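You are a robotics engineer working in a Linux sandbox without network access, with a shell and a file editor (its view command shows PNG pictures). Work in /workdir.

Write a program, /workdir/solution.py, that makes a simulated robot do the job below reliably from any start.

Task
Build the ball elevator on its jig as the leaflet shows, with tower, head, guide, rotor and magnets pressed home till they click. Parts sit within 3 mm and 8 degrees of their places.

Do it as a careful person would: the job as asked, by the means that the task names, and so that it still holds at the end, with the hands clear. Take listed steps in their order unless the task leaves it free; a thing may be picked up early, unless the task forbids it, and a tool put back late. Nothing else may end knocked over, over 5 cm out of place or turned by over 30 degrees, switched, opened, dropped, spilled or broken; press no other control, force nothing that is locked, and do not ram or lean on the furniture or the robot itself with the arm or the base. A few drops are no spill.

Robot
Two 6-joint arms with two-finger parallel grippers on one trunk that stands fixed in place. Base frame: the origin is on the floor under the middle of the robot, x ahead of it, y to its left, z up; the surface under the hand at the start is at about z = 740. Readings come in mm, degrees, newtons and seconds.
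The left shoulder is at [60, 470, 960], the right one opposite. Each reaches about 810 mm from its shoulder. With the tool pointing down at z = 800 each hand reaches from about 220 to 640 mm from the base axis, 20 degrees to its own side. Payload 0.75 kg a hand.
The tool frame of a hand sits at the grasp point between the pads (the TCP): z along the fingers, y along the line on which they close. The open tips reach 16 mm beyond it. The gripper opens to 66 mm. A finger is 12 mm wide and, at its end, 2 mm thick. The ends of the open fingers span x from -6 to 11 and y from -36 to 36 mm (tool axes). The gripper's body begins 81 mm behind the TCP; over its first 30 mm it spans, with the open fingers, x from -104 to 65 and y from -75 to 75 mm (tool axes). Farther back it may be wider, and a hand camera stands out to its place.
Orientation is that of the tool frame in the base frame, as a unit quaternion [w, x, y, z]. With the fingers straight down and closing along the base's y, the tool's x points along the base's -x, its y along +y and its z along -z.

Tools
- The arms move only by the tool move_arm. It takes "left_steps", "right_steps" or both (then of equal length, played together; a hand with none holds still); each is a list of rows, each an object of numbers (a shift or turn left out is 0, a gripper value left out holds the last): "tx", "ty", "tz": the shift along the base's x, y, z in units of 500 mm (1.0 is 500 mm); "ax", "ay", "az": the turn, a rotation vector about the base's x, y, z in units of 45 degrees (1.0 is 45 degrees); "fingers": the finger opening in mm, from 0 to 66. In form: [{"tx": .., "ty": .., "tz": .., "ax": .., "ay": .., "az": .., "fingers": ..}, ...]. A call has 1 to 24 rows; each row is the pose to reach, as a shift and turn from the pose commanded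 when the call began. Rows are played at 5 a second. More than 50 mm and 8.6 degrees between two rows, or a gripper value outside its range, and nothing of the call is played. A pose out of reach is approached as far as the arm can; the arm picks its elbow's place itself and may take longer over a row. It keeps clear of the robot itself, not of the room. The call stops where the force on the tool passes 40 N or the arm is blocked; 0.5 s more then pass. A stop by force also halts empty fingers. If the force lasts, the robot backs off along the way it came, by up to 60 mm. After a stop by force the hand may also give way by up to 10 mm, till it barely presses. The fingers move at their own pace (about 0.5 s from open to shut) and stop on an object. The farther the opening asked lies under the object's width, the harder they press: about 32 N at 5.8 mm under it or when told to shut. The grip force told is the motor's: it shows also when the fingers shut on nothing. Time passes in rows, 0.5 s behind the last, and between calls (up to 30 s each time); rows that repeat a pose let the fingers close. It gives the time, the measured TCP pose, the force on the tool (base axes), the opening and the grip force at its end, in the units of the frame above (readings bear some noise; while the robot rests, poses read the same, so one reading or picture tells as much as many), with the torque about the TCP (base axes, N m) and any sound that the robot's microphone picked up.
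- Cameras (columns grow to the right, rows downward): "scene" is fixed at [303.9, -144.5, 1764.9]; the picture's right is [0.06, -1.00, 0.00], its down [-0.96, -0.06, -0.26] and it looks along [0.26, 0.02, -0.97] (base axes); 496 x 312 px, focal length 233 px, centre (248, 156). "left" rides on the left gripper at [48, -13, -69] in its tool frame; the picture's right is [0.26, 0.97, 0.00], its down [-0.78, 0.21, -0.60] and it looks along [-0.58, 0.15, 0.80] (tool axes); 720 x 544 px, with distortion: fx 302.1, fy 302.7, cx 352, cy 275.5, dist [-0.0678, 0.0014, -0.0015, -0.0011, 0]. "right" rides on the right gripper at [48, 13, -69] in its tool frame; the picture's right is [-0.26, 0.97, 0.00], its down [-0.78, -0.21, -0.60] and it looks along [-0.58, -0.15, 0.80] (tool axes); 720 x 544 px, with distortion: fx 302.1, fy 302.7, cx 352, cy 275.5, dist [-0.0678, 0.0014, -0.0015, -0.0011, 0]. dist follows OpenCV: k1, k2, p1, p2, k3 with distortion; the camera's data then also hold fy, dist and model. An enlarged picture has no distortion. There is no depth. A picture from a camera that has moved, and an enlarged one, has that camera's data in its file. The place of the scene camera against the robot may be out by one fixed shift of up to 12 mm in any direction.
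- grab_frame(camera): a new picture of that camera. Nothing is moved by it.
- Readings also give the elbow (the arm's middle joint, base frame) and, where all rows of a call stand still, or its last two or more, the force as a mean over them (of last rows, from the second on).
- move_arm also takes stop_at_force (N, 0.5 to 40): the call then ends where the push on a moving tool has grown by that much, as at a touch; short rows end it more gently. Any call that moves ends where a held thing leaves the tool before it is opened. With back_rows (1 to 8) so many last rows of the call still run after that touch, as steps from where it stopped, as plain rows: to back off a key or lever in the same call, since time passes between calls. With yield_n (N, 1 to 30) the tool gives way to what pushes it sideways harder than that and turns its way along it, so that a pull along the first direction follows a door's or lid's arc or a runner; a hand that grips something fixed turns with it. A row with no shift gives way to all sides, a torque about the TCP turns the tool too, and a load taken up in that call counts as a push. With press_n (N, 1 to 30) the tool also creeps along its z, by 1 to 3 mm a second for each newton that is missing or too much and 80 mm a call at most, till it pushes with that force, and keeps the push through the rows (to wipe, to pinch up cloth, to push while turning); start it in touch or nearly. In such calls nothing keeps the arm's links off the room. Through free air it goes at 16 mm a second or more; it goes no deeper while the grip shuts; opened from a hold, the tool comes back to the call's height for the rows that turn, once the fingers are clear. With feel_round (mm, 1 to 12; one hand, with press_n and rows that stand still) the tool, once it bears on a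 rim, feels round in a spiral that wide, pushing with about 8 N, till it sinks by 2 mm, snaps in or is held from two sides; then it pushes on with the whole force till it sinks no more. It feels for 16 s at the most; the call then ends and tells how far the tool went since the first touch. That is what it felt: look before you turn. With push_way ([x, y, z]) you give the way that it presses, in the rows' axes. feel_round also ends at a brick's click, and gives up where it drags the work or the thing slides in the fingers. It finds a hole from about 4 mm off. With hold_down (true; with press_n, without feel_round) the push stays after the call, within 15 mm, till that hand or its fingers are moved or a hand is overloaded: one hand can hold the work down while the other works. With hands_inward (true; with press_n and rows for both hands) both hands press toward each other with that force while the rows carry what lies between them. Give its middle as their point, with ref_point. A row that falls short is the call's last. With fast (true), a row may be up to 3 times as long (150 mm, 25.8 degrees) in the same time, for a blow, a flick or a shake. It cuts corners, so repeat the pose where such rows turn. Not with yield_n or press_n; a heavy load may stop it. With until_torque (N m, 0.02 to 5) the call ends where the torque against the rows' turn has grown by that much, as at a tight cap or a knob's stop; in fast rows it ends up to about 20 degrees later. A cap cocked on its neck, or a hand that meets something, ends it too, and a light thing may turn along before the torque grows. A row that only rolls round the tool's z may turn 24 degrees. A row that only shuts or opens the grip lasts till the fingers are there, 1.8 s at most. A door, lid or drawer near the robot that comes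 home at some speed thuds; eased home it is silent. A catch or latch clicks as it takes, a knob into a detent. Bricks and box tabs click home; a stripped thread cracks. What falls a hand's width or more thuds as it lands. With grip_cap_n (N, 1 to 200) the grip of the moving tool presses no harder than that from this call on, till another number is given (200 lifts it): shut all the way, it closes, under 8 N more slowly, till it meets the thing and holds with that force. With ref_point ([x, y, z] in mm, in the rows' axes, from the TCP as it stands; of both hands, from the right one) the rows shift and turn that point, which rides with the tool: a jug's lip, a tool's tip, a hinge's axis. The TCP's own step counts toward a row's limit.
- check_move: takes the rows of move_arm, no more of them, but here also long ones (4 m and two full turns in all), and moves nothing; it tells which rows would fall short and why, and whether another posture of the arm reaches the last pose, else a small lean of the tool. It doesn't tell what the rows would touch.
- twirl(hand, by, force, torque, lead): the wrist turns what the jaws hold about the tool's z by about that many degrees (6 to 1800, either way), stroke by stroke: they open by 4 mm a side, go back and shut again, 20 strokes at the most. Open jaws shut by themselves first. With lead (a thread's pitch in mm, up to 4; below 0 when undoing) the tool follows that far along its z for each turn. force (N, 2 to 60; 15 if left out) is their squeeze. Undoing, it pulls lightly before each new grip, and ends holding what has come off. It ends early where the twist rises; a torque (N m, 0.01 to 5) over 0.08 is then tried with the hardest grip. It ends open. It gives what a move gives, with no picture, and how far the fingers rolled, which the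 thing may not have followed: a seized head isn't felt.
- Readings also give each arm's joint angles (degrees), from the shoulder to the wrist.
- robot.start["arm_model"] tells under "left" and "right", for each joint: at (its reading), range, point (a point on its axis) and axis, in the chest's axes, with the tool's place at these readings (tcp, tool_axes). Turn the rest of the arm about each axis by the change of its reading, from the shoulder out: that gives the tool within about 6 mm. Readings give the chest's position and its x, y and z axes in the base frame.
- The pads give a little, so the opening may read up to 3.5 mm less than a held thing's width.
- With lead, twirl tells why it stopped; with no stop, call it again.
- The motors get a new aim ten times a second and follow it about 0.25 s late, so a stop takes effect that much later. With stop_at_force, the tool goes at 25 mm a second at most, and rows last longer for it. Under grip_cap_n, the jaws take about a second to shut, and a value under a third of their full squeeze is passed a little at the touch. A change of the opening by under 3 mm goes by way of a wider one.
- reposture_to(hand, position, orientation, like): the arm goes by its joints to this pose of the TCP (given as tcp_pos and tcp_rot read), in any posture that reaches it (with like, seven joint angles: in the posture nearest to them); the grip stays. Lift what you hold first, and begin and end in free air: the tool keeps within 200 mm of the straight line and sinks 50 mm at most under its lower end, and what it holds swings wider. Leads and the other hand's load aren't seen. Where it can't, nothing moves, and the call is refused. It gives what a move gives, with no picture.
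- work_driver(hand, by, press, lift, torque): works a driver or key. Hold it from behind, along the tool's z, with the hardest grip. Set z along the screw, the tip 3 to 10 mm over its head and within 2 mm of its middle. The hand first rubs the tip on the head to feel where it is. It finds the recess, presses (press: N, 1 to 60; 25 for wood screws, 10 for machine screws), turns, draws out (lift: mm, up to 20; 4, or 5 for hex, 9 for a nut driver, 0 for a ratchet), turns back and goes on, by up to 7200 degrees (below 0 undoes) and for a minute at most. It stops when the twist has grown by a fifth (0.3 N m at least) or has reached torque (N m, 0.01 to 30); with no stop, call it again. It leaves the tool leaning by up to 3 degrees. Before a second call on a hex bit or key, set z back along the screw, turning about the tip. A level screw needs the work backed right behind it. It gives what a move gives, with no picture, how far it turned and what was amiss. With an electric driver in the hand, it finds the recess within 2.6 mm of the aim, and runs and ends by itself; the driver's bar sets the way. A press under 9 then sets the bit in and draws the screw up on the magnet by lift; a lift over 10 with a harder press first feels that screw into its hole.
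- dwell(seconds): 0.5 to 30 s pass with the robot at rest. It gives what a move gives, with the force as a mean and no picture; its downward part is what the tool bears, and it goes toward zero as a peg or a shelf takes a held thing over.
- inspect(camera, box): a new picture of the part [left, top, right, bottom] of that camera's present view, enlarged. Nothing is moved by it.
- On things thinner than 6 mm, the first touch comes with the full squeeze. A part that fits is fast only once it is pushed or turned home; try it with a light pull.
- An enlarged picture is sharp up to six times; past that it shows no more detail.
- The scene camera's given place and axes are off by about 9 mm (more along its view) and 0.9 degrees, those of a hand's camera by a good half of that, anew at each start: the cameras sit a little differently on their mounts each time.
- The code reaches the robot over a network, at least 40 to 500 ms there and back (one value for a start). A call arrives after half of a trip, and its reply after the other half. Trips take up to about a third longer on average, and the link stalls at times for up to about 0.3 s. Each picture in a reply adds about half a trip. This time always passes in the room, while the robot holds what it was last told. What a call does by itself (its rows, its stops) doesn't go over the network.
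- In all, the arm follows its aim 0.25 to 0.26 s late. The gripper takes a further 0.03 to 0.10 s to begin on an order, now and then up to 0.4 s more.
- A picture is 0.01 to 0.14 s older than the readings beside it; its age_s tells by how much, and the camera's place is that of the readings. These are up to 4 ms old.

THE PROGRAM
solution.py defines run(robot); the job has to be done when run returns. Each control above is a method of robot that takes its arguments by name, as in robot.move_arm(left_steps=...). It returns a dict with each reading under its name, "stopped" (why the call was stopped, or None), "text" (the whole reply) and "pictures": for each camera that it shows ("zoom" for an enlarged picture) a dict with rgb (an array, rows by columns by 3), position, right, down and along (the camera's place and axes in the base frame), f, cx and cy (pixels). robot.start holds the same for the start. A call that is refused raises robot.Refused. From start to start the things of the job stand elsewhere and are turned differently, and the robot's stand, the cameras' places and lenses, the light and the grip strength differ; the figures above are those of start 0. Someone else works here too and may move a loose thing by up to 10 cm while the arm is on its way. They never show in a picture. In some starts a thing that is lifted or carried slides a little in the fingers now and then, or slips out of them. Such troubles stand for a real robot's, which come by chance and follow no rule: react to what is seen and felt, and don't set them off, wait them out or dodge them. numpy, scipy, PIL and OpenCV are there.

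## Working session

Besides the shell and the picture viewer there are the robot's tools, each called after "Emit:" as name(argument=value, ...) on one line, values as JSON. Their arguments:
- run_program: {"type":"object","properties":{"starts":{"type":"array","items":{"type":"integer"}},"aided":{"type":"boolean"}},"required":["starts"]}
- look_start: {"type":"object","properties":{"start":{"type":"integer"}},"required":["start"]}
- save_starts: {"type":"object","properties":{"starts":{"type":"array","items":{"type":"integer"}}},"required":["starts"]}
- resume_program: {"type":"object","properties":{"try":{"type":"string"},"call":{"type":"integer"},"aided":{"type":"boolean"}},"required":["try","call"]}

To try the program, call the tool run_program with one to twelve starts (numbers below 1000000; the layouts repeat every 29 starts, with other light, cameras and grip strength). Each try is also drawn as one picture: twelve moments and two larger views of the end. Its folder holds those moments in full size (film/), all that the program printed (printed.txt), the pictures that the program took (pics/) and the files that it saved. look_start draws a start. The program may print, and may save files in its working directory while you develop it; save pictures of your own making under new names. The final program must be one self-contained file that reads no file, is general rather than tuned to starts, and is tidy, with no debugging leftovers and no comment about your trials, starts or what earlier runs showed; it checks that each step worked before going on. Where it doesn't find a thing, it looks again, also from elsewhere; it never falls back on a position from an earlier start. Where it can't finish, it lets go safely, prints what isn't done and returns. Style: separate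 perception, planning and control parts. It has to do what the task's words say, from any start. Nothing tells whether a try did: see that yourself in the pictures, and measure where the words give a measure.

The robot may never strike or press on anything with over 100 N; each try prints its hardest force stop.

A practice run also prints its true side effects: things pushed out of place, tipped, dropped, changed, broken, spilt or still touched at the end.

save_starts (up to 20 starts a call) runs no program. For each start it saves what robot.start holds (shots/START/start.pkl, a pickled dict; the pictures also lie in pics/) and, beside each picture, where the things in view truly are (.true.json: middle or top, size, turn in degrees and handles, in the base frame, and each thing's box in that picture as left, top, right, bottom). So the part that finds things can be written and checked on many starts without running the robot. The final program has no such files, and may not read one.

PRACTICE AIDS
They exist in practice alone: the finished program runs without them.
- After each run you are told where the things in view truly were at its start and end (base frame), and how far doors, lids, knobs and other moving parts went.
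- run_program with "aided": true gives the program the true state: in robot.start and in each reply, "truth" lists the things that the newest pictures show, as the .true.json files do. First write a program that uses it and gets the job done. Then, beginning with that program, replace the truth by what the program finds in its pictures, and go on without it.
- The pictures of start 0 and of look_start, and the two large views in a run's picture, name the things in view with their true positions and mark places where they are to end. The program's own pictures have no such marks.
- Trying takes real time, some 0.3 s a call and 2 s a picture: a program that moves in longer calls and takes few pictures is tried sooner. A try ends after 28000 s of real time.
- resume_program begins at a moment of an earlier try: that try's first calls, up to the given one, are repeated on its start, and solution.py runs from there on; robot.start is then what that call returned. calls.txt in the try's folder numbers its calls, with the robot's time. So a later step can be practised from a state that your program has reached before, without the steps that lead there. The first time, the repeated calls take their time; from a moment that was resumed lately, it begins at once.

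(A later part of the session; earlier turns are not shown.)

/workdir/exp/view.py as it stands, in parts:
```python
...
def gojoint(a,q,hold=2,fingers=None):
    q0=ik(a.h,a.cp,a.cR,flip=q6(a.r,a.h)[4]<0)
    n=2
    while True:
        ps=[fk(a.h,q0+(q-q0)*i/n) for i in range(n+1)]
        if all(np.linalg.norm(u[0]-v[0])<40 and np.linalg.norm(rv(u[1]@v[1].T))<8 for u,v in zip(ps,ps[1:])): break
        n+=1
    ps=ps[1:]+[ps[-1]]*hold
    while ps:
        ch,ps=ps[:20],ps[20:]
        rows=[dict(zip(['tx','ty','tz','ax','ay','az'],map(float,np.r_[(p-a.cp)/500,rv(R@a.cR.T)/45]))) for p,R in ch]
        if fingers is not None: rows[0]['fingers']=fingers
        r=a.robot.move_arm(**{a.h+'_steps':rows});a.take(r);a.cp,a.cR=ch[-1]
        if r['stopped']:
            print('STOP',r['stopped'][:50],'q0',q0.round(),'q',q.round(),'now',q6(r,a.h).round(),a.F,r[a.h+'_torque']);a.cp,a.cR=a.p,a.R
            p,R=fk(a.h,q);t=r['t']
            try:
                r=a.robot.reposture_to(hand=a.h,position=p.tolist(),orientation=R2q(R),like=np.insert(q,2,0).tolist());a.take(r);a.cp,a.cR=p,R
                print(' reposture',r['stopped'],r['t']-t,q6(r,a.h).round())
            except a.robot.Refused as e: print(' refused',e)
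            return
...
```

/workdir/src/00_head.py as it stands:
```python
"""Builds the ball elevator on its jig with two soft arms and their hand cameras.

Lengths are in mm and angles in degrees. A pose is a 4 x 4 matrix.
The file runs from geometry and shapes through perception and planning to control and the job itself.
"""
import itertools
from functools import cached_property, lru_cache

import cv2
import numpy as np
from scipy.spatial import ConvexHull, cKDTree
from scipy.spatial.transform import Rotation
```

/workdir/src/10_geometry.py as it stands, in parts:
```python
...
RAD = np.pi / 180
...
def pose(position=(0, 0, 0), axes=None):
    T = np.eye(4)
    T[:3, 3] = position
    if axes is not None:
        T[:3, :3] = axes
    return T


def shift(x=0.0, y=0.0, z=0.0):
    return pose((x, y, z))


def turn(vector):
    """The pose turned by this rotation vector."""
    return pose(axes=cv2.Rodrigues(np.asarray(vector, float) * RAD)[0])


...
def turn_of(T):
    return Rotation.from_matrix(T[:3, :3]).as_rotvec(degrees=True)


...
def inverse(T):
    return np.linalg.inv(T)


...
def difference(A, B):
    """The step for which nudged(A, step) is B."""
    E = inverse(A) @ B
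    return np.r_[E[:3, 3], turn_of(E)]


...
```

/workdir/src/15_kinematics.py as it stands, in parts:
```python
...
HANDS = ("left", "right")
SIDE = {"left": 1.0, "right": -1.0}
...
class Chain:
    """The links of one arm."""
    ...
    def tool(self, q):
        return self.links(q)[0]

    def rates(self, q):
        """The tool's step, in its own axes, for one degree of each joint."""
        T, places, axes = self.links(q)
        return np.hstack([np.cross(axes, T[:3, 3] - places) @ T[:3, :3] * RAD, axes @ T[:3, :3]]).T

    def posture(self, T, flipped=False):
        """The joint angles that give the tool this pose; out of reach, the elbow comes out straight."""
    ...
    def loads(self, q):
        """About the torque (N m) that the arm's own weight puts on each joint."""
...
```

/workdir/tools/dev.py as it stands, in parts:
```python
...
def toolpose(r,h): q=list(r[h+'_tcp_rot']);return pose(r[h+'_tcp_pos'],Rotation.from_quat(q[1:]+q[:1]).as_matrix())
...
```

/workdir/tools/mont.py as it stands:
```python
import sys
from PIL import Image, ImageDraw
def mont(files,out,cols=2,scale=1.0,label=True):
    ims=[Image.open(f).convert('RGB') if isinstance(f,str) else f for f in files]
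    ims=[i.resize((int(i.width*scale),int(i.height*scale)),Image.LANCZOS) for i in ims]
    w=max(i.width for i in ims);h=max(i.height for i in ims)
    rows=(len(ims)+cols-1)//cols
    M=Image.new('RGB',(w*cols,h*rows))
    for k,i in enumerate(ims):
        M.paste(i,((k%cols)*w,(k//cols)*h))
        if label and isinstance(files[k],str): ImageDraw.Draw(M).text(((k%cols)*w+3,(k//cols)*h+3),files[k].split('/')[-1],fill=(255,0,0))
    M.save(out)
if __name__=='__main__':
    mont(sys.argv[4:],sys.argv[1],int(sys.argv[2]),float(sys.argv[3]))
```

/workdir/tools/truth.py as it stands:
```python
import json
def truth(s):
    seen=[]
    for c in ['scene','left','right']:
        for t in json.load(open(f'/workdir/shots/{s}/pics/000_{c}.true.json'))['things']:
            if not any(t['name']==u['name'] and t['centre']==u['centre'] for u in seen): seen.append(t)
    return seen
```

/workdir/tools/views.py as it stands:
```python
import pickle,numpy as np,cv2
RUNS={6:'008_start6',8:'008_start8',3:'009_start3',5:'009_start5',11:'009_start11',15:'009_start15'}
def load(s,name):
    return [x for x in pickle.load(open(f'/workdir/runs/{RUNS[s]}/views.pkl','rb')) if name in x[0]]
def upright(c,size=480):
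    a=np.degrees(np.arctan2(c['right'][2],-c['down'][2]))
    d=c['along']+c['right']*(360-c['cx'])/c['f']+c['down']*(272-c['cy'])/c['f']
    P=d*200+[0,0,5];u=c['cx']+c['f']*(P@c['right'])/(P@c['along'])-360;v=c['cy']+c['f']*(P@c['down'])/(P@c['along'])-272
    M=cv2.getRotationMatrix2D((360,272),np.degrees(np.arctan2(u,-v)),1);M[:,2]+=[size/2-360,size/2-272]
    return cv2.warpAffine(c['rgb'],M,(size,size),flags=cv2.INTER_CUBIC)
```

```bash
cd /workdir && export OMP_NUM_THREADS=1 OPENBLAS_NUM_THREADS=1 && cat > tools/ident.py <<'E'
exec(open('/workdir/tools/dev.py').read())
from scipy.optimize import least_squares
def readq(ch,r,h):
    q0=np.delete(r[h+'_joint angles'],2);T=toolpose(r,h);J=ch.rates(q0);d=difference(ch.tool(q0),T)
    w=np.r_[[1/.04]*3,[1/.04]*3];A=np.vstack([J*w[:,None],np.eye(6)/.03]);x=np.linalg.lstsq(A,np.r_[d*w,np.zeros(6)],rcond=None)[0]
    return q0+x,d-J@x,x
def torq(ch,q,r,h):
    T=ch.tool(q);J=ch.rates(q);F=np.array(r.get(h+'_mean force',r[h+'_contact_force']))@T[:3,:3];M=np.array(r[h+'_torque'])@T[:3,:3]
    return J[:3].T@F/1000/RAD+J[3:].T@M
if __name__=='__main__':
  for s in(0,1,2):
    log=pickle.load(open(f'runs/010_start{s}/id.pkl','rb'))
    for h in HANDS:
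        ch=Chain(h,[60,470*SIDE[h],960]);R=[readq(ch,l[2],h) for l in log];Q=np.array([r[0] for r in R]);A=np.array([l[1][h] for l in log])
        Tq=np.array([torq(ch,q,l[2],h) for q,l in zip(Q,log)]);L=ch.loads(Q);E=Q-A
        if s==0: print('fk resid',np.std([r[1] for r in R],0),np.std([r[2] for r in R],0))
        o=[]
        for j in range(6):
            X_=np.c_[E[3:,j],np.ones(len(E)-3)];c=np.linalg.lstsq(X_,Tq[3:,j],rcond=None)[0];o.append((c[0],-c[1]/c[0],np.std(X_@c-Tq[3:,j])))
        o=np.array(o).T;print(s,h,'K Nm/deg',o[0].round(3),'bias',o[1],'res',o[2])
        if s==0 and h=='right':
            i0=[i for i,l in enumerate(log) if l[0]=='go'][1]
            for i in range(i0,i0+53): print(log[i][0],log[i][2]['t'],'aim',A[i]-A[i0+3],'q',Q[i]-A[i0+3],'tq',Tq[i][:3].round(1))
E
python3 tools/ident.py
```

```text
fk resid [0.01 0.01 0.01 0.05 0.05 0.03] [0.03 0.03 0.03 0.02 0.02 0.02]
0 left K Nm/deg [ 0.28  0.47  0.24  0.02 -0.08  0.  ] bias [ -0.54  -0.08  -0.83   1.96   0.55 -18.47] res [0.39 0.66 1.21 0.18 0.77 0.03]
fk resid [0.01 0.01 0.01 0.05 0.04 0.03] [0.03 0.03 0.03 0.02 0.03 0.02]
0 right K Nm/deg [ 0.2   0.63  0.72  0.03 -0.13 -0.  ] bias [-0.4   0.19 -0.82  1.7   1.12  3.22] res [0.38 0.65 1.19 0.18 0.76 0.03]
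go 11.8 aim [0. 0. 0. 0. 0. 0.] q [-0.19  0.06  0.21  0.24  0.57  0.44] tq [0.4 0.9 2. ]
dwell 12.9 aim [0. 0. 0. 0. 0. 0.] q [-0.18  0.03  0.17  0.23  0.55  0.45] tq [-0.1  0.7  1.9]
dwell 13.9 aim [0. 0. 0. 0. 0. 0.] q [-0.16  0.1   0.09  0.25  0.46  0.3 ] tq [-0.2  0.5  1.5]
dwell 15.5 aim [0. 0. 0. 0. 0. 0.] q [-0.15  0.09  0.04  0.25  0.42  0.3 ] tq [-0.2  0.4  1.2]
dwell 18.1 aim [0. 0. 0. 0. 0. 0.] q [-0.1   0.07 -0.    0.19  0.38  0.32] tq [-0.1  0.3  0.9]
dwell 22.7 aim [0. 0. 0. 0. 0. 0.] q [-0.09  0.11 -0.11  0.18  0.35  0.22] tq [-0.1  0.1  0.6]
ramp 23.5 aim [0.07 0.32 0.17 0.12 0.09 0.12] q [-0.08  0.11 -0.11  0.34  0.37  0.11] tq [-0.1 -0.1 -0.1]
ramp 24.3 aim [0.15 0.63 0.33 0.24 0.18 0.24] q [-0.1   0.14 -0.02  0.61  0.24  0.03] tq [-0.2 -0.7 -0.5]
ramp 25.1 aim [0.23 0.95 0.5  0.36 0.27 0.36] q [-0.07  0.37  0.17  0.71  0.26  0.1 ] tq [ 0.1 -0.9 -0.7]
ramp 25.9 aim [0.3  1.26 0.66 0.48 0.36 0.48] q [-0.06  0.66  0.32  0.71  0.3   0.1 ] tq [-0.2 -0.9 -1. ]
ramp 26.7 aim [0.38 1.58 0.83 0.6  0.45 0.6 ] q [0.12 0.8  0.63 0.69 0.3  0.19] tq [-0.1 -1.1 -1.6]
ramp 27.5 aim [0.45 1.89 0.99 0.72 0.54 0.72] q [0.21 1.08 0.79 0.69 0.4  0.29] tq [ 0.3 -0.6 -1. ]
ramp 28.3 aim [0.52 2.21 1.16 0.84 0.63 0.84] q [0.31 1.39 1.05 1.1  0.36 0.35] tq [-0.4 -1.  -1.1]
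ramp 29.1 aim [0.6  2.52 1.32 0.96 0.72 0.96] q [0.35 1.77 1.11 1.12 0.68 0.74] tq [-0.2 -0.7 -0.8]
ramp 29.9 aim [0.68 2.83 1.48 1.08 0.81 1.08] q [0.39 2.18 1.18 1.19 0.76 0.77] tq [-0.3 -0.4 -0.4]
ramp 30.7 aim [0.75 3.15 1.65 1.2  0.9  1.2 ] q [0.52 2.52 1.32 1.22 0.79 0.81] tq [-0.  -1.  -1.2]
ramp 31.5 aim [0.68 2.84 1.48 1.08 0.81 1.08] q [0.58 2.55 1.37 1.28 0.87 0.9 ] tq [ 0.  -0.9 -0.7]
ramp 32.3 aim [0.6  2.52 1.32 0.96 0.72 0.96] q [0.59 2.55 1.39 1.29 0.87 0.9 ] tq [-0.2 -0.2 -0.2]
ramp 33.1 aim [0.52 2.21 1.16 0.84 0.63 0.84] q [0.58 2.54 1.37 1.28 0.87 0.9 ] tq [-0.3  0.7  1.8]
ramp 33.9 aim [0.45 1.89 0.99 0.72 0.54 0.72] q [0.51 2.56 1.1  1.11 0.97 0.92] tq [0.2 0.9 1.6]
ramp 34.7 aim [0.38 1.58 0.83 0.6  0.45 0.6 ] q [0.34 2.54 1.08 1.09 0.77 0.7 ] tq [-0.4  0.8 -0. ]
ramp 35.5 aim [0.3  1.26 0.66 0.48 0.36 0.48] q [0.32 2.53 1.05 1.1  0.57 0.31] tq [0.1 1.1 0.8]
ramp 36.3 aim [0.23 0.95 0.5  0.36 0.27 0.36] q [0.21 2.43 0.72 1.01 0.59 0.32] tq [-0.2  1.3  1.1]
ramp 37.1 aim [0.15 0.63 0.33 0.24 0.18 0.24] q [0.18 2.05 0.71 0.9  0.56 0.31] tq [0.4 1.2 0.9]
ramp 37.9 aim [0.07 0.32 0.17 0.12 0.09 0.12] q [0.14 1.63 0.67 0.71 0.45 0.31] tq [0.2 1.4 1.2]
ramp 38.7 aim [0. 0. 0. 0. 0. 0.] q [ 0.07  1.3   0.38  0.5   0.35 -0.09] tq [-0.1  1.3  1.1]
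ramp 39.5 aim [-0.07 -0.31 -0.17 -0.12 -0.09 -0.12] q [ 0.02  0.8   0.33  0.31  0.06 -0.1 ] tq [0.2 0.9 0.4]
ramp 40.3 aim [-0.15 -0.63 -0.33 -0.24 -0.18 -0.24] q [-0.22  0.7   0.09  0.23  0.08 -0.27] tq [0.3 1.6 1.5]
ramp 41.2 aim [-0.23 -0.95 -0.5  -0.36 -0.27 -0.36] q [-0.26  0.49 -0.32  0.19  0.06 -0.29] tq [-0.   1.   0.4]
ramp 42.0 aim [-0.3  -1.26 -0.66 -0.48 -0.36 -0.48] q [-0.43  0.29 -0.51  0.13  0.07 -0.47] tq [-0.1  1.7  1.6]
step 42.8 aim [ 0.01  1.89 -0.78  0.72 -0.23 -0.12] q [-0.47  1.2  -0.51  1.04 -0.01 -0.48] tq [0.1 0.1 1.1]
step 43.8 aim [-0.09  0.21 -1.04  0.41  0.05 -0.27] q [-0.36  1.25 -0.83  0.72  0.17 -0.4 ] tq [-0.1  1.3  1.2]
step 45.0 aim [-0.2  -0.2  -0.81 -0.16 -0.36 -0.38] q [-0.34  1.08 -0.89  0.21  0.07 -0.38] tq [0.1 0.8 0. ]
step 45.8 aim [-0.22 -0.06  1.06  0.74  0.27  0.07] q [-0.38  1.01  0.31  1.13  0.36 -0.4 ] tq [ 0.  -0.4 -2.1]
step 46.8 aim [-0.34  1.97  0.04 -0.61  0.15  0.44] q [-0.42  1.49  0.39 -0.1   0.42 -0.07] tq [0.2 0.3 1.8]
step 48.0 aim [ 0.42 -1.93  0.06 -0.07 -0.53  0.23] q [ 0.12 -0.79  0.34  0.21 -0.09 -0.06] tq [0.1 0.9 0.3]
step 48.8 aim [ 0.09 -1.01  0.75  0.02  0.01  0.4 ] q [ 0.12 -0.78  0.34  0.32 -0.    0.14] tq [-0.1 -0.7 -1.7]
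step 49.8 aim [ 0.32  0.77  0.63 -0.49  0.36 -0.49] q [ 0.09  0.38  0.55 -0.08  0.57 -0.48] tq [-0.1 -0.2  1. ]
step 51.0 aim [ 0.36  1.52  0.83 -0.04 -0.27 -0.79] q [ 0.1   1.02  0.67  0.3  -0.21 -1.02] tq [-0.1 -0.8 -0.6]
step 51.9 aim [ 0.22  1.41 -0.48 -0.46  0.17  0.49] q [ 0.06  1.07  0.3   0.2  -0.18 -0.3 ] tq [-0.1  1.1  2.6]
step 52.9 aim [-0.35 -0.07  0.87 -0.12  0.11 -0.76] q [-0.39  1.06  0.27  0.25  0.09 -0.67] tq [ 0.3 -0.2 -2. ]
step 54.1 aim [ 0.42  1.37  0.85  0.26 -0.31  0.43] q [ 0.19  1.09  0.45  0.22 -0.13  0.3 ] tq [ 0.  -0.7 -1.3]
step 54.9 aim [ 0.33 -1.84  0.72 -0.54 -0.15 -0.29] q [ 0.19 -0.51  0.48  0.09 -0.12 -0.57] tq [ 0.   0.  -1.3]
step 55.9 aim [-0.32 -0.44 -1.09 -0.38 -0.09 -0.63] q [-0.41 -0.61 -0.65  0.09  0.   -0.79] tq [0.2 0.4 1.4]
pulse 57.2 aim [0. 0. 0. 0. 0. 0.] q [-0.24  0.53 -0.36  0.29  0.27 -0.39] tq [-0.  -0.4 -1.8]
pulse 58.6 aim [0. 0. 0. 0. 0. 0.] q [ 0.07  0.51 -0.29  0.01  0.2  -0.18] tq [-0.  -0.3 -1.4]
pulse 60.0 aim [0. 0. 0. 0. 0. 0.] q [-0.1  -0.52 -0.32  0.6   0.27 -0.35] tq [-0.3  0.1  0.5]
pulse 61.4 aim [0. 0. 0. 0. 0. 0.] q [-0.14 -0.52 -0.07  0.3   0.3   0.1 ] tq [0.2 0.1 1. ]
pulse 62.8 aim [0. 0. 0. 0. 0. 0.] q [-0.12 -0.52 -0.11  0.32  0.29 -0.49] tq [ 0.1 -0.3  0.1]
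pulse 64.2 aim [0. 0. 0. 0. 0. 0.] q [-0.2  -0.52 -0.13  0.33  0.29 -0.17] tq [-0.1 -0.   0.2]
pulse 65.6 aim [0. 0. 0. 0. 0. 0.] q [-0.05  0.59 -0.11  0.73  0.35 -0.17] tq [0.2 0.5 0. ]
pulse 67.0 aim [0. 0. 0. 0. 0. 0.] q [-0.19  0.59 -0.2  -0.    0.19 -0.08] tq [ 0.1  0.1 -1. ]
go 72.4 aim [  7.06  17.65 -21.18  21.18  -7.06  42.35] q [  7.19  17.53 -20.95  20.1   -6.87  42.94] tq [0.3 0.8 2.7]
1 left K Nm/deg [ 0.14  0.47  0.34  0.04 -0.12  0.  ] bias [-0.72  0.03 -0.66  1.46  0.8  -3.98] res [0.37 0.63 1.11 0.17 0.69 0.03]
1 right K Nm/deg [ 0.42  0.54  0.44  0.03 -0.08  0.  ] bias [-0.21  0.18 -0.95  1.94  0.25 -0.51] res [0.41 0.7  1.22 0.18 0.76 0.03]
2 left K Nm/deg [ 0.2   0.53  0.3   0.02 -0.07 -0.  ] bias [-0.61  0.24 -1.07  1.05  0.05  0.33] res [0.41 0.69 1.28 0.19 0.79 0.03]
2 right K Nm/deg [ 0.53  0.52  0.53  0.03 -0.15 -0.  ] bias [-0.18  0.16 -0.52  1.44  0.96 -0.17] res [0.4  0.68 1.16 0.19 0.75 0.03]
```

```bash
cd /workdir && export OMP_NUM_THREADS=1 OPENBLAS_NUM_THREADS=1 && cat > exp/e6.py <<'E'
import pickle
def run(robot):
    rng=np.random.default_rng(1);log=[]
    ch={h:Chain(h,[60,470*SIDE[h],960]) for h in HANDS}
    def tp(r,h): q=list(r[h+'_tcp_rot']);return pose(r[h+'_tcp_pos'],Rotation.from_quat(q[1:]+q[:1]).as_matrix())
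    cmd={h:tp(robot.start,h) for h in HANDS};aim={h:ch[h].posture(cmd[h]) for h in HANDS}
    def note(kind,r): log.append((kind,dict(aim),{k:v for k,v in r.items() if k not in('pictures','arm_model')}))
    def play(path,kind,h='right',**kw):
        rows=[dict(zip('tx ty tz ax ay az'.split(),map(float,np.round(np.r_[(T[:3,3]-cmd[h][:3,3])/500,turn_of(T@inverse(cmd[h]))/45],7)))) for T in ch[h].tool(path)]
        kw[h+'_steps']=rows;aim[h]=np.array(path[-1]);cmd[h]=ch[h].tool(aim[h])
        r=robot.move_arm(**kw);note(kind,r)
        if r['stopped']: print(r['stopped']);cmd[h]=tp(r,h);aim[h]=ch[h].posture(cmd[h])
    def go(q):
        a=aim['right'];n=int(np.abs(q-a).sum()/5)+1
        f=np.arange(1,n+1)[:,None]/n
        for i in range(0,n,24): play(a+f[i:i+24]*(q-a),'go')
    q=np.array([35,30,70,0,80,30.]);go(q);note('dwell',robot.dwell(seconds=15))
    for i in range(25): play([q],'still1')
    for i in range(15): play([q]*8,'still8')
    for i in range(10): play([aim['left']],'other','left')
    T=ch['right'].tool(q)
    for i in range(25): play([ch['right'].posture(shift(z=-i-1)@T)],'down1')
    for i in range(15): play([ch['right'].posture(shift(z=-i-26)@T)],'stopf',stop_at_force=30)
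    for i in range(12): play([ch['right'].posture(shift(z=z)@T) for z in(-10,10,10,0,-10,-20,-30,-40)],'repeat')
    pickle.dump(log,open('id.pkl','wb'))
E
cat src/00_head.py src/10_geometry.py src/15_kinematics.py exp/e6.py > solution.py
```

```text
(no output)
```

Emit:
run_program(starts=[0], aided=true)

```text
start 0: the program ran to its end; ended at 139 s after 104 calls; force stops 0; side effects: none; picture: runs/011_start0/film.png
truly, at the start (base frame, mm): elevator jig middle [367.0, -129.0, 747.0], turned -178.0 degrees; elevator foot middle [606.0, -90.0, 747.0], turned 22.0 degrees; motor cover middle [577.0, -295.0, 745.0], turned 143.0 degrees; gear motor middle [487.0, -337.0, 752.0], turned -30.0 degrees; elevator tower middle [284.0, -400.0, 776.0], turned 149.0 degrees; chute head middle [281.0, -320.0, 772.0], turned -33.0 degrees; curved ball guide middle [601.0, -178.0, 753.0], turned -7.0 degrees; three-armed rotor middle [413.0, 140.0, 755.0], turned 66.0 degrees; rod magnet middle [582.0, 15.0, 747.0], turned 10.0 degrees; rod magnet middle [660.0, 130.0, 747.0], turned 33.0 degrees; elevator parts tray middle [435.0, -340.0, 749.0], turned -90.0 degrees; rotor parts tray middle [433.0, 97.0, 746.0], turned -81.0 degrees
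truly, at the end (base frame, mm): elevator jig middle [367.0, -129.0, 747.0], turned -178.0 degrees; elevator foot middle [606.0, -90.0, 747.0], turned 22.0 degrees; motor cover middle [577.0, -295.0, 745.0], turned 143.0 degrees; gear motor middle [487.0, -337.0, 752.0], turned -30.0 degrees; elevator tower middle [284.0, -400.0, 776.0], turned 149.0 degrees; chute head middle [281.0, -320.0, 772.0], turned -33.0 degrees; curved ball guide middle [601.0, -178.0, 753.0], turned -7.0 degrees; three-armed rotor middle [413.0, 140.0, 755.0], turned 66.0 degrees; rod magnet middle [582.0, 15.0, 747.0], turned 10.0 degrees; rod magnet middle [660.0, 130.0, 747.0], turned 33.0 degrees; elevator parts tray middle [435.0, -340.0, 749.0], turned -90.0 degrees; rotor parts tray middle [433.0, 97.0, 746.0], turned -81.0 degrees; ball elevator leaflet middle [827.0, -137.0, 873.0], turned -74.0 degrees
```

```bash
cd /workdir && export OMP_NUM_THREADS=1 OPENBLAS_NUM_THREADS=1 && python3 - <<'E'
__name__='x';exec(open('tools/ident.py').read())
log=pickle.load(open('runs/011_start0/id.pkl','rb'));h='right';ch=Chain(h,[60,-470,960]);n={}
for k,a,r in log:
    q=readq(ch,r,h)[0];n[k]=n.get(k,0)+1
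    if k!='go' and n[k]<(22 if k=='down1' else 4 if k=='other' else 9): print(k,'e',q-a[h],'dp',(ch.tool(q)-ch.tool(a[h]))[:3,3].round(1),'F',r.get(h+'_mean force',r[h+'_contact_force']),r[h+'_torque'])
E
```

```text
dwell e [ 0.03 -0.38  0.55 -0.17  0.01 -0.06] dp [-1.7 -1.6  0.5] F [-4.07, -3.12, -0.35] [0.01, 0.04, 0.04]
still1 e [ 0.04 -0.38  0.54 -0.17  0.01 -0.05] dp [-1.7 -1.5  0.5] F [-1.99, -1.73, 0.41] [-0.03, 0.06, 0.0]
still1 e [ 0.04 -0.37  0.54 -0.17  0.   -0.05] dp [-1.7 -1.5  0.4] F [-1.89, -1.94, -0.18] [0.03, 0.06, 0.0]
still1 e [ 0.05 -0.35  0.51 -0.17  0.02 -0.05] dp [-1.7 -1.4  0.4] F [-2.08, -1.34, 0.37] [0.0, 0.07, 0.02]
still1 e [ 0.05 -0.35  0.51 -0.17  0.02 -0.05] dp [-1.7 -1.4  0.4] F [-1.66, -1.39, 0.21] [0.04, 0.03, 0.0]
still1 e [ 0.06 -0.33  0.5  -0.19 -0.   -0.05] dp [-1.6 -1.3  0.3] F [-1.7, -1.16, 0.16] [-0.01, 0.05, -0.01]
still1 e [ 0.06 -0.33  0.5  -0.19 -0.   -0.05] dp [-1.6 -1.3  0.3] F [-1.3, -1.38, 0.55] [0.05, 0.04, -0.02]
still1 e [ 0.06 -0.32  0.5  -0.19 -0.01 -0.05] dp [-1.6 -1.3  0.2] F [-1.92, -1.31, 0.24] [0.02, 0.04, 0.01]
still1 e [ 0.07 -0.32  0.49 -0.19 -0.01 -0.04] dp [-1.6 -1.2  0.2] F [-1.3, -1.33, 0.35] [0.03, 0.06, 0.03]
still8 e [ 0.09 -0.2   0.47 -0.2  -0.01  0.03] dp [-1.6 -1.1 -0.7] F [-0.81, -0.71, 0.14] [0.02, 0.0, -0.02]
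still8 e [ 0.09 -0.19  0.48 -0.2  -0.02  0.03] dp [-1.6 -1.1 -0.8] F [-0.84, -0.81, 0.3] [0.0, 0.02, 0.0]
still8 e [ 0.09 -0.16  0.46 -0.2  -0.01  0.03] dp [-1.6 -1.1 -1. ] F [-0.92, -0.47, 0.33] [0.03, 0.0, 0.01]
still8 e [ 0.09 -0.15  0.47 -0.2  -0.01  0.03] dp [-1.6 -1.1 -1.1] F [-0.82, -0.56, 0.05] [0.03, -0.01, 0.01]
still8 e [ 0.09 -0.14  0.47 -0.2  -0.02  0.03] dp [-1.6 -1.1 -1.2] F [-0.68, -0.54, 0.2] [0.01, -0.01, 0.01]
still8 e [ 0.11 -0.09  0.44 -0.2  -0.06  0.03] dp [-1.5 -0.8 -1.5] F [-0.57, -0.46, 0.02] [0.02, -0.05, -0.03]
still8 e [ 0.12 -0.06  0.4  -0.24 -0.01  0.  ] dp [-1.5 -0.8 -1.6] F [-0.71, -0.54, 0.16] [-0.01, 0.0, 0.02]
still8 e [ 0.12 -0.06  0.4  -0.24 -0.01  0.  ] dp [-1.5 -0.8 -1.6] F [-0.69, -0.57, 0.21] [0.03, 0.02, 0.02]
other e [ 0.1   0.    0.4  -0.23  0.01 -0.01] dp [-1.5 -1.  -2.1] F [-0.4, -0.29, -0.01] [0.01, -0.01, 0.05]
other e [ 0.1   0.    0.4  -0.23  0.01 -0.01] dp [-1.5 -1.  -2.1] F [-0.61, -0.11, 0.29] [0.02, 0.01, 0.0]
other e [ 0.1   0.01  0.41 -0.23  0.01 -0.01] dp [-1.5 -1.  -2.2] F [-0.21, -0.44, 0.06] [0.01, -0.01, 0.01]
down1 e [ 0.1  -0.02  0.28 -0.23  0.17 -0.01] dp [-1.5 -1.  -1.3] F [0.6, -0.7, 1.1] [-0.04, 0.08, 0.0]
down1 e [ 0.11 -0.08  0.22 -0.24  0.22 -0.  ] dp [-1.4 -0.9 -0.4] F [1.2, -0.4, 1.5] [-0.11, 0.13, 0.0]
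down1 e [ 0.11 -0.11  0.13 -0.23  0.2  -0.  ] dp [-1.1 -0.6  0.3] F [1.6, 0.9, 1.8] [-0.06, 0.1, 0.02]
down1 e [ 0.1  -0.15  0.02 -0.22  0.26 -0.01] dp [-0.8 -0.5  1.2] F [0.1, 0.3, 2.2] [-0.1, 0.14, 0.0]
down1 e [ 0.1  -0.18 -0.08 -0.23  0.12  0.04] dp [-0.   0.1  2. ] F [3.1, 2.7, 2.4] [-0.11, 0.13, 0.0]
down1 e [ 0.1  -0.19 -0.21 -0.23  0.26  0.03] dp [0.  0.1 2.7] F [1.7, 1.9, 2.6] [-0.07, 0.14, 0.04]
down1 e [ 0.1  -0.22 -0.14 -0.22  0.1   0.03] dp [0.2 0.3 2.6] F [2.1, 2.2, 2.2] [-0.09, 0.14, 0.02]
down1 e [ 0.09 -0.28 -0.11 -0.24  0.13  0.03] dp [0.2 0.  3. ] F [3.2, 0.9, 2.8] [-0.12, 0.12, -0.03]
down1 e [ 0.12 -0.32  0.05 -0.29  0.09  0.01] dp [-0.3 -0.2  2.5] F [2.4, 2.8, 3.2] [-0.08, 0.14, -0.03]
down1 e [ 0.11 -0.34  0.   -0.29  0.13  0.  ] dp [-0.2 -0.2  2.9] F [1.3, 1.3, 2.1] [-0.09, 0.14, 0.01]
down1 e [ 0.12 -0.37 -0.1  -0.3   0.12  0.05] dp [0.2 0.1 3.7] F [2.4, 1.4, 3.0] [-0.07, 0.16, 0.03]
down1 e [ 0.11 -0.4   0.08 -0.29  0.15  0.01] dp [-0.5 -0.4  3.1] F [2.0, 1.4, 2.2] [-0.08, 0.13, 0.04]
down1 e [ 0.12 -0.44  0.12 -0.29  0.06  0.05] dp [-0.4 -0.3  3.2] F [3.0, 1.7, 2.2] [-0.04, 0.15, -0.03]
down1 e [ 0.11 -0.48  0.06 -0.3   0.1   0.04] dp [-0.2 -0.3  3.8] F [2.1, 1.4, 3.4] [-0.11, 0.16, -0.01]
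down1 e [ 0.1  -0.52  0.27 -0.28  0.07  0.04] dp [-0.9 -0.8  3.1] F [2.5, 3.4, 1.4] [-0.07, 0.13, 0.02]
down1 e [ 0.11 -0.55  0.17 -0.29  0.08  0.  ] dp [-0.5 -0.5  3.9] F [1.3, 0.8, 3.1] [-0.11, 0.13, 0.01]
down1 e [ 0.09 -0.51  0.03 -0.29  0.11 -0.  ] dp [-0.  -0.3  4.3] F [0.5, 0.6, 2.5] [-0.08, 0.11, 0.06]
down1 e [ 0.11 -0.54  0.08 -0.28  0.05  0.  ] dp [-0.1 -0.1  4.3] F [2.2, 1.4, 2.2] [-0.08, 0.16, 0.01]
down1 e [ 0.11 -0.56  0.01 -0.28  0.1   0.05] dp [-0.   0.   4.8] F [1.7, 1.1, 2.4] [-0.11, 0.15, -0.01]
down1 e [ 0.11 -0.57  0.09 -0.28  0.    0.05] dp [-0.   0.   4.5] F [1.8, 1.0, 1.8] [-0.08, 0.15, -0.01]
down1 e [ 0.12 -0.51  0.05 -0.26  0.05  0.05] dp [-0.1  0.1  4.2] F [2.3, 0.9, 2.6] [-0.08, 0.13, 0.04]
stopf e [ 0.12 -0.45  0.1  -0.27  0.06  0.05] dp [-0.3 -0.1  3.4] F [1.6, 0.6, 2.2] [-0.08, 0.14, 0.0]
stopf e [ 0.12 -0.48  0.05 -0.27  0.17  0.05] dp [-0.5 -0.1  3.9] F [1.3, 1.0, 2.2] [-0.1, 0.13, 0.02]
stopf e [ 0.12 -0.49 -0.01 -0.26  0.08  0.05] dp [0.1 0.2 4.3] F [2.4, 1.8, 2.4] [-0.09, 0.14, 0.02]
stopf e [ 0.14 -0.53  0.18 -0.26  0.05  0.06] dp [-0.6 -0.1  3.7] F [2.3, 1.0, 2.6] [-0.08, 0.12, -0.02]
stopf e [ 0.13 -0.5   0.2  -0.27  0.02  0.05] dp [-0.6 -0.2  3.3] F [2.2, 3.0, 2.7] [-0.1, 0.15, -0.01]
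stopf e [ 0.13 -0.53  0.15 -0.26  0.13  0.06] dp [-0.7 -0.2  3.8] F [0.6, 0.0, 2.6] [-0.07, 0.12, 0.04]
stopf e [ 0.12 -0.59  0.2  -0.26  0.02  0.05] dp [-0.5 -0.2  4.1] F [1.0, 2.4, 2.4] [-0.09, 0.14, -0.01]
stopf e [ 0.13 -0.52  0.14 -0.27  0.13  0.05] dp [-0.6 -0.2  3.8] F [-0.1, -0.1, 2.3] [-0.11, 0.15, 0.04]
repeat e [ 0.11 -0.7   0.45 -0.27 -0.03  0.05] dp [-1.1 -0.8  3.8] F [2.9, 1.3, 2.4] [-0.09, 0.1, 0.01]
repeat e [ 0.13 -0.63  0.29 -0.29 -0.14  0.12] dp [-0.3 -0.1  4. ] F [1.5, 1.3, 2.5] [-0.12, 0.14, -0.03]
repeat e [ 0.12 -0.65  0.34 -0.27 -0.15  0.12] dp [-0.4 -0.2  3.9] F [1.7, 1.6, 2.8] [-0.1, 0.14, -0.01]
repeat e [ 0.13 -0.65  0.34 -0.3  -0.05  0.12] dp [-0.7 -0.4  3.9] F [1.7, 1.6, 2.5] [-0.07, 0.13, 0.0]
repeat e [ 0.1  -0.78  0.35 -0.28 -0.02  0.11] dp [-0.6 -0.6  5. ] F [2.5, 1.1, 4.4] [-0.12, 0.12, 0.04]
repeat e [ 0.1  -0.76  0.41 -0.28 -0.02  0.11] dp [-0.9 -0.7  4.5] F [1.8, 0.8, 3.1] [-0.14, 0.14, 0.03]
repeat e [ 0.12 -0.76  0.51 -0.27 -0.12  0.12] dp [-1.1 -0.7  4. ] F [1.7, 1.7, 2.7] [-0.09, 0.11, 0.03]
repeat e [ 0.12 -0.56 -0.13 -0.29  0.24  0.12] dp [0.3 0.3 5.5] F [1.7, 1.3, 2.4] [-0.11, 0.12, -0.04]
```

```bash
cd /workdir && export OMP_NUM_THREADS=1 OPENBLAS_NUM_THREADS=1 && python3 - <<'E'
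s=open('exp/e6.py').read()
s=s[:s.index("    q=np.array([35,30")].replace("h='right',**kw):","h='right',fingers=None,**kw):").replace("        kw[h+'_steps']","        if fingers is not None: rows[0]['fingers']=fingers\n        kw[h+'_steps']")
s+='''    C=ch['right'];T=pose([367,-129,830],np.diag([-1.,1,-1]));q=C.posture(T);go(q);play([q]*3,'shut',fingers=0);note('dwell',robot.dwell(seconds=25))
    for i in range(12): play([C.posture(shift(z=0.01*(1+i))@T)]*6,'tinyT')
    for i in range(12): play([C.posture(shift(z=0.12)@T@turn(Z*0.01*(1+i)))]*6,'tinyR')
    play([C.posture(shift(z=-5*i)@T) for i in range(1,24)],'touch',stop_at_force=9)
    q=aim['right'].copy();K=np.array([.75,2,2,1,.6,.2])
    def lead(F,M=(0,0,0)):
        R=C.tool(q)[:3,:3];J=C.rates(q);return (J[:3].T@(np.array(F)@R)/1000/RAD+J[3:].T@(np.array(M)@R))/K
    for F in(5,10,15,20,25): play([q+lead([0,0,-F])]*6,'press')
    for j,d in((0,2),(2,1),(3,1),(4,1.5)):
        for s in(1,-1): play([q+lead([0,0,-25])+np.eye(6)[j]*d*s]*6,f'j{j}')
    play([q+lead([0,0,-15])]*6,'press')
    T=C.tool(q)
    for d in range(10,100,15):
        q=C.posture(shift(x=d)@T);play([q+lead([0,0,-10])]*6,'drag')
    play([C.posture(shift(z=z)@C.tool(q)) for z in(0,30,60,90,120)],'up')
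    pickle.dump(log,open('id.pkl','wb'))
'''
open('exp/e7.py','w').write(s)
E
cat src/00_head.py src/10_geometry.py src/15_kinematics.py exp/e7.py > solution.py
```

```text
(no output)
```

Emit:
run_program(starts=[0], aided=true)

```text
start 0: the program crashed; ended at 86 s after 33 calls; force stops 1, the hardest at 43 N; side effects: none; picture: runs/012_start0/film.png
truly, at the start (base frame, mm): elevator jig middle [367.0, -129.0, 747.0], turned -178.0 degrees; elevator foot middle [606.0, -90.0, 747.0], turned 22.0 degrees; motor cover middle [577.0, -295.0, 745.0], turned 143.0 degrees; gear motor middle [487.0, -337.0, 752.0], turned -30.0 degrees; elevator tower middle [284.0, -400.0, 776.0], turned 149.0 degrees; chute head middle [281.0, -320.0, 772.0], turned -33.0 degrees; curved ball guide middle [601.0, -178.0, 753.0], turned -7.0 degrees; three-armed rotor middle [413.0, 140.0, 755.0], turned 66.0 degrees; rod magnet middle [582.0, 15.0, 747.0], turned 10.0 degrees; rod magnet middle [660.0, 130.0, 747.0], turned 33.0 degrees; elevator parts tray middle [435.0, -340.0, 749.0], turned -90.0 degrees; rotor parts tray middle [433.0, 97.0, 746.0], turned -81.0 degrees
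truly, at the end (base frame, mm): elevator jig middle [430.0, -164.0, 747.0], turned -176.0 degrees; elevator foot middle [606.0, -90.0, 747.0], turned 22.0 degrees; motor cover middle [577.0, -295.0, 745.0], turned 143.0 degrees; gear motor middle [487.0, -337.0, 752.0], turned -30.0 degrees; elevator tower middle [284.0, -400.0, 776.0], turned 149.0 degrees; chute head middle [281.0, -320.0, 772.0], turned -33.0 degrees; curved ball guide middle [601.0, -178.0, 753.0], turned -7.0 degrees; three-armed rotor middle [413.0, 140.0, 755.0], turned 66.0 degrees; rod magnet middle [582.0, 15.0, 747.0], turned 10.0 degrees; rod magnet middle [660.0, 130.0, 747.0], turned 33.0 degrees; elevator parts tray middle [435.0, -340.0, 749.0], turned -90.0 degrees; rotor parts tray middle [433.0, 97.0, 746.0], turned -81.0 degrees
stopped in row 16 (right hand): the force on the tool changed by as much as was asked; the commanded pose now lies on the row's line, as far along as the tool got
stopped in row 3 (right hand): the force on the tool passed its limit at 43 N (the readings are from after the stop); the commanded pose is now the measured one
Traceback (most recent call last):
  File "solution.py", line 368, in run
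    for F in(5,10,15,20,25): play([q+lead([0,0,-F])]*6,'press')
                             ~~~~^^^^^^^^^^^^^^^^^^^^^^^^^^^^^^
  File "solution.py", line 355, in play
    r=robot.move_arm(**kw);note(kind,r)
Refused: row 1 steps farther than a row can; nothing moved
```

```bash
cd /workdir && export OMP_NUM_THREADS=1 OPENBLAS_NUM_THREADS=1 && python3 - <<'E'
__name__='x';exec(open('tools/ident.py').read())
log=pickle.load(open('runs/012_start0/id.pkl','rb'));h='right';ch=Chain(h,[60,-470,960]);n={}
for k,a,r in log:
    q=readq(ch,r,h)[0];n[k]=n.get(k,0)+1
    if k!='go' and n[k]<9: print(k,'e',q-a[h],'p',(ch.tool(q))[:3,3].round(1),'F',r.get(h+'_mean force',r[h+'_contact_force']),*([r[h+'_torque'],'tq',torq(ch,q,r,h)] if 'tiny' not in k else []))
E
```

```text
Traceback (most recent call last):
  File "<stdin>", line 2, in <module>
FileNotFoundError: [Errno 2] No such file or directory: 'runs/012_start0/id.pkl'
```

```bash
cd /workdir && python3 - <<'E'
s=open('exp/e7.py').read()
s=s.replace("if k not in('pictures','arm_model')}))","if k not in('pictures','arm_model')}));pickle.dump(log,open('id.pkl','wb'))")
s=s.replace("for F in(5,10,15,20,25): play","for F in(0,2,4,6,8,10): play").replace("lead([0,0,-25])+np.eye(6)[j]*d*s","lead([0,0,-8])+np.eye(6)[j]*d*s*.5").replace("lead([0,0,-15])","lead([0,0,-5])").replace("lead([0,0,-10])","lead([0,0,-3])").replace("stop_at_force=9","stop_at_force=6").replace("range(10,100,15)","range(10,60,15)")
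s=s.replace("    q=aim['right'].copy();K","    q=C.posture(tp(log[-1][2],'right'));K")
s=s.replace("play([C.posture(shift(z=-5*i)@T) for i in range(1,24)],'touch',stop_at_force=6)","""for i in range(4,30):
        play([C.posture(shift(z=-4*i)@T)],'touch')
        if log[-1][2]['right_tcp_pos'][2]>cmd['right'][2,3]+9: break""")
open('exp/e7.py','w').write(s)
E
cat src/00_head.py src/10_geometry.py src/15_kinematics.py exp/e7.py > solution.py
```

```text
(no output)
```

Emit:
run_program(starts=[0], aided=true)

```text
start 0: the program ran to its end; ended at 125 s after 64 calls; force stops 0; side effects: none; picture: runs/013_start0/film.png
truly, at the start (base frame, mm): elevator jig middle [367.0, -129.0, 747.0], turned -178.0 degrees; elevator foot middle [606.0, -90.0, 747.0], turned 22.0 degrees; motor cover middle [577.0, -295.0, 745.0], turned 143.0 degrees; gear motor middle [487.0, -337.0, 752.0], turned -30.0 degrees; elevator tower middle [284.0, -400.0, 776.0], turned 149.0 degrees; chute head middle [281.0, -320.0, 772.0], turned -33.0 degrees; curved ball guide middle [601.0, -178.0, 753.0], turned -7.0 degrees; three-armed rotor middle [413.0, 140.0, 755.0], turned 66.0 degrees; rod magnet middle [582.0, 15.0, 747.0], turned 10.0 degrees; rod magnet middle [660.0, 130.0, 747.0], turned 33.0 degrees; elevator parts tray middle [435.0, -340.0, 749.0], turned -90.0 degrees; rotor parts tray middle [433.0, 97.0, 746.0], turned -81.0 degrees
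truly, at the end (base frame, mm): elevator jig middle [367.0, -129.0, 747.0], turned -178.0 degrees; elevator foot middle [606.0, -90.0, 747.0], turned 22.0 degrees; motor cover middle [577.0, -295.0, 745.0], turned 143.0 degrees; gear motor middle [487.0, -337.0, 752.0], turned -30.0 degrees; elevator tower middle [284.0, -400.0, 776.0], turned 149.0 degrees; chute head middle [281.0, -320.0, 772.0], turned -33.0 degrees; curved ball guide middle [601.0, -178.0, 753.0], turned -7.0 degrees; three-armed rotor middle [413.0, 140.0, 755.0], turned 66.0 degrees; rod magnet middle [582.0, 15.0, 747.0], turned 10.0 degrees; rod magnet middle [660.0, 130.0, 747.0], turned 33.0 degrees; elevator parts tray middle [435.0, -340.0, 749.0], turned -90.0 degrees; rotor parts tray middle [433.0, 97.0, 746.0], turned -81.0 degrees; ball elevator leaflet middle [827.0, -137.0, 873.0], turned -74.0 degrees
```

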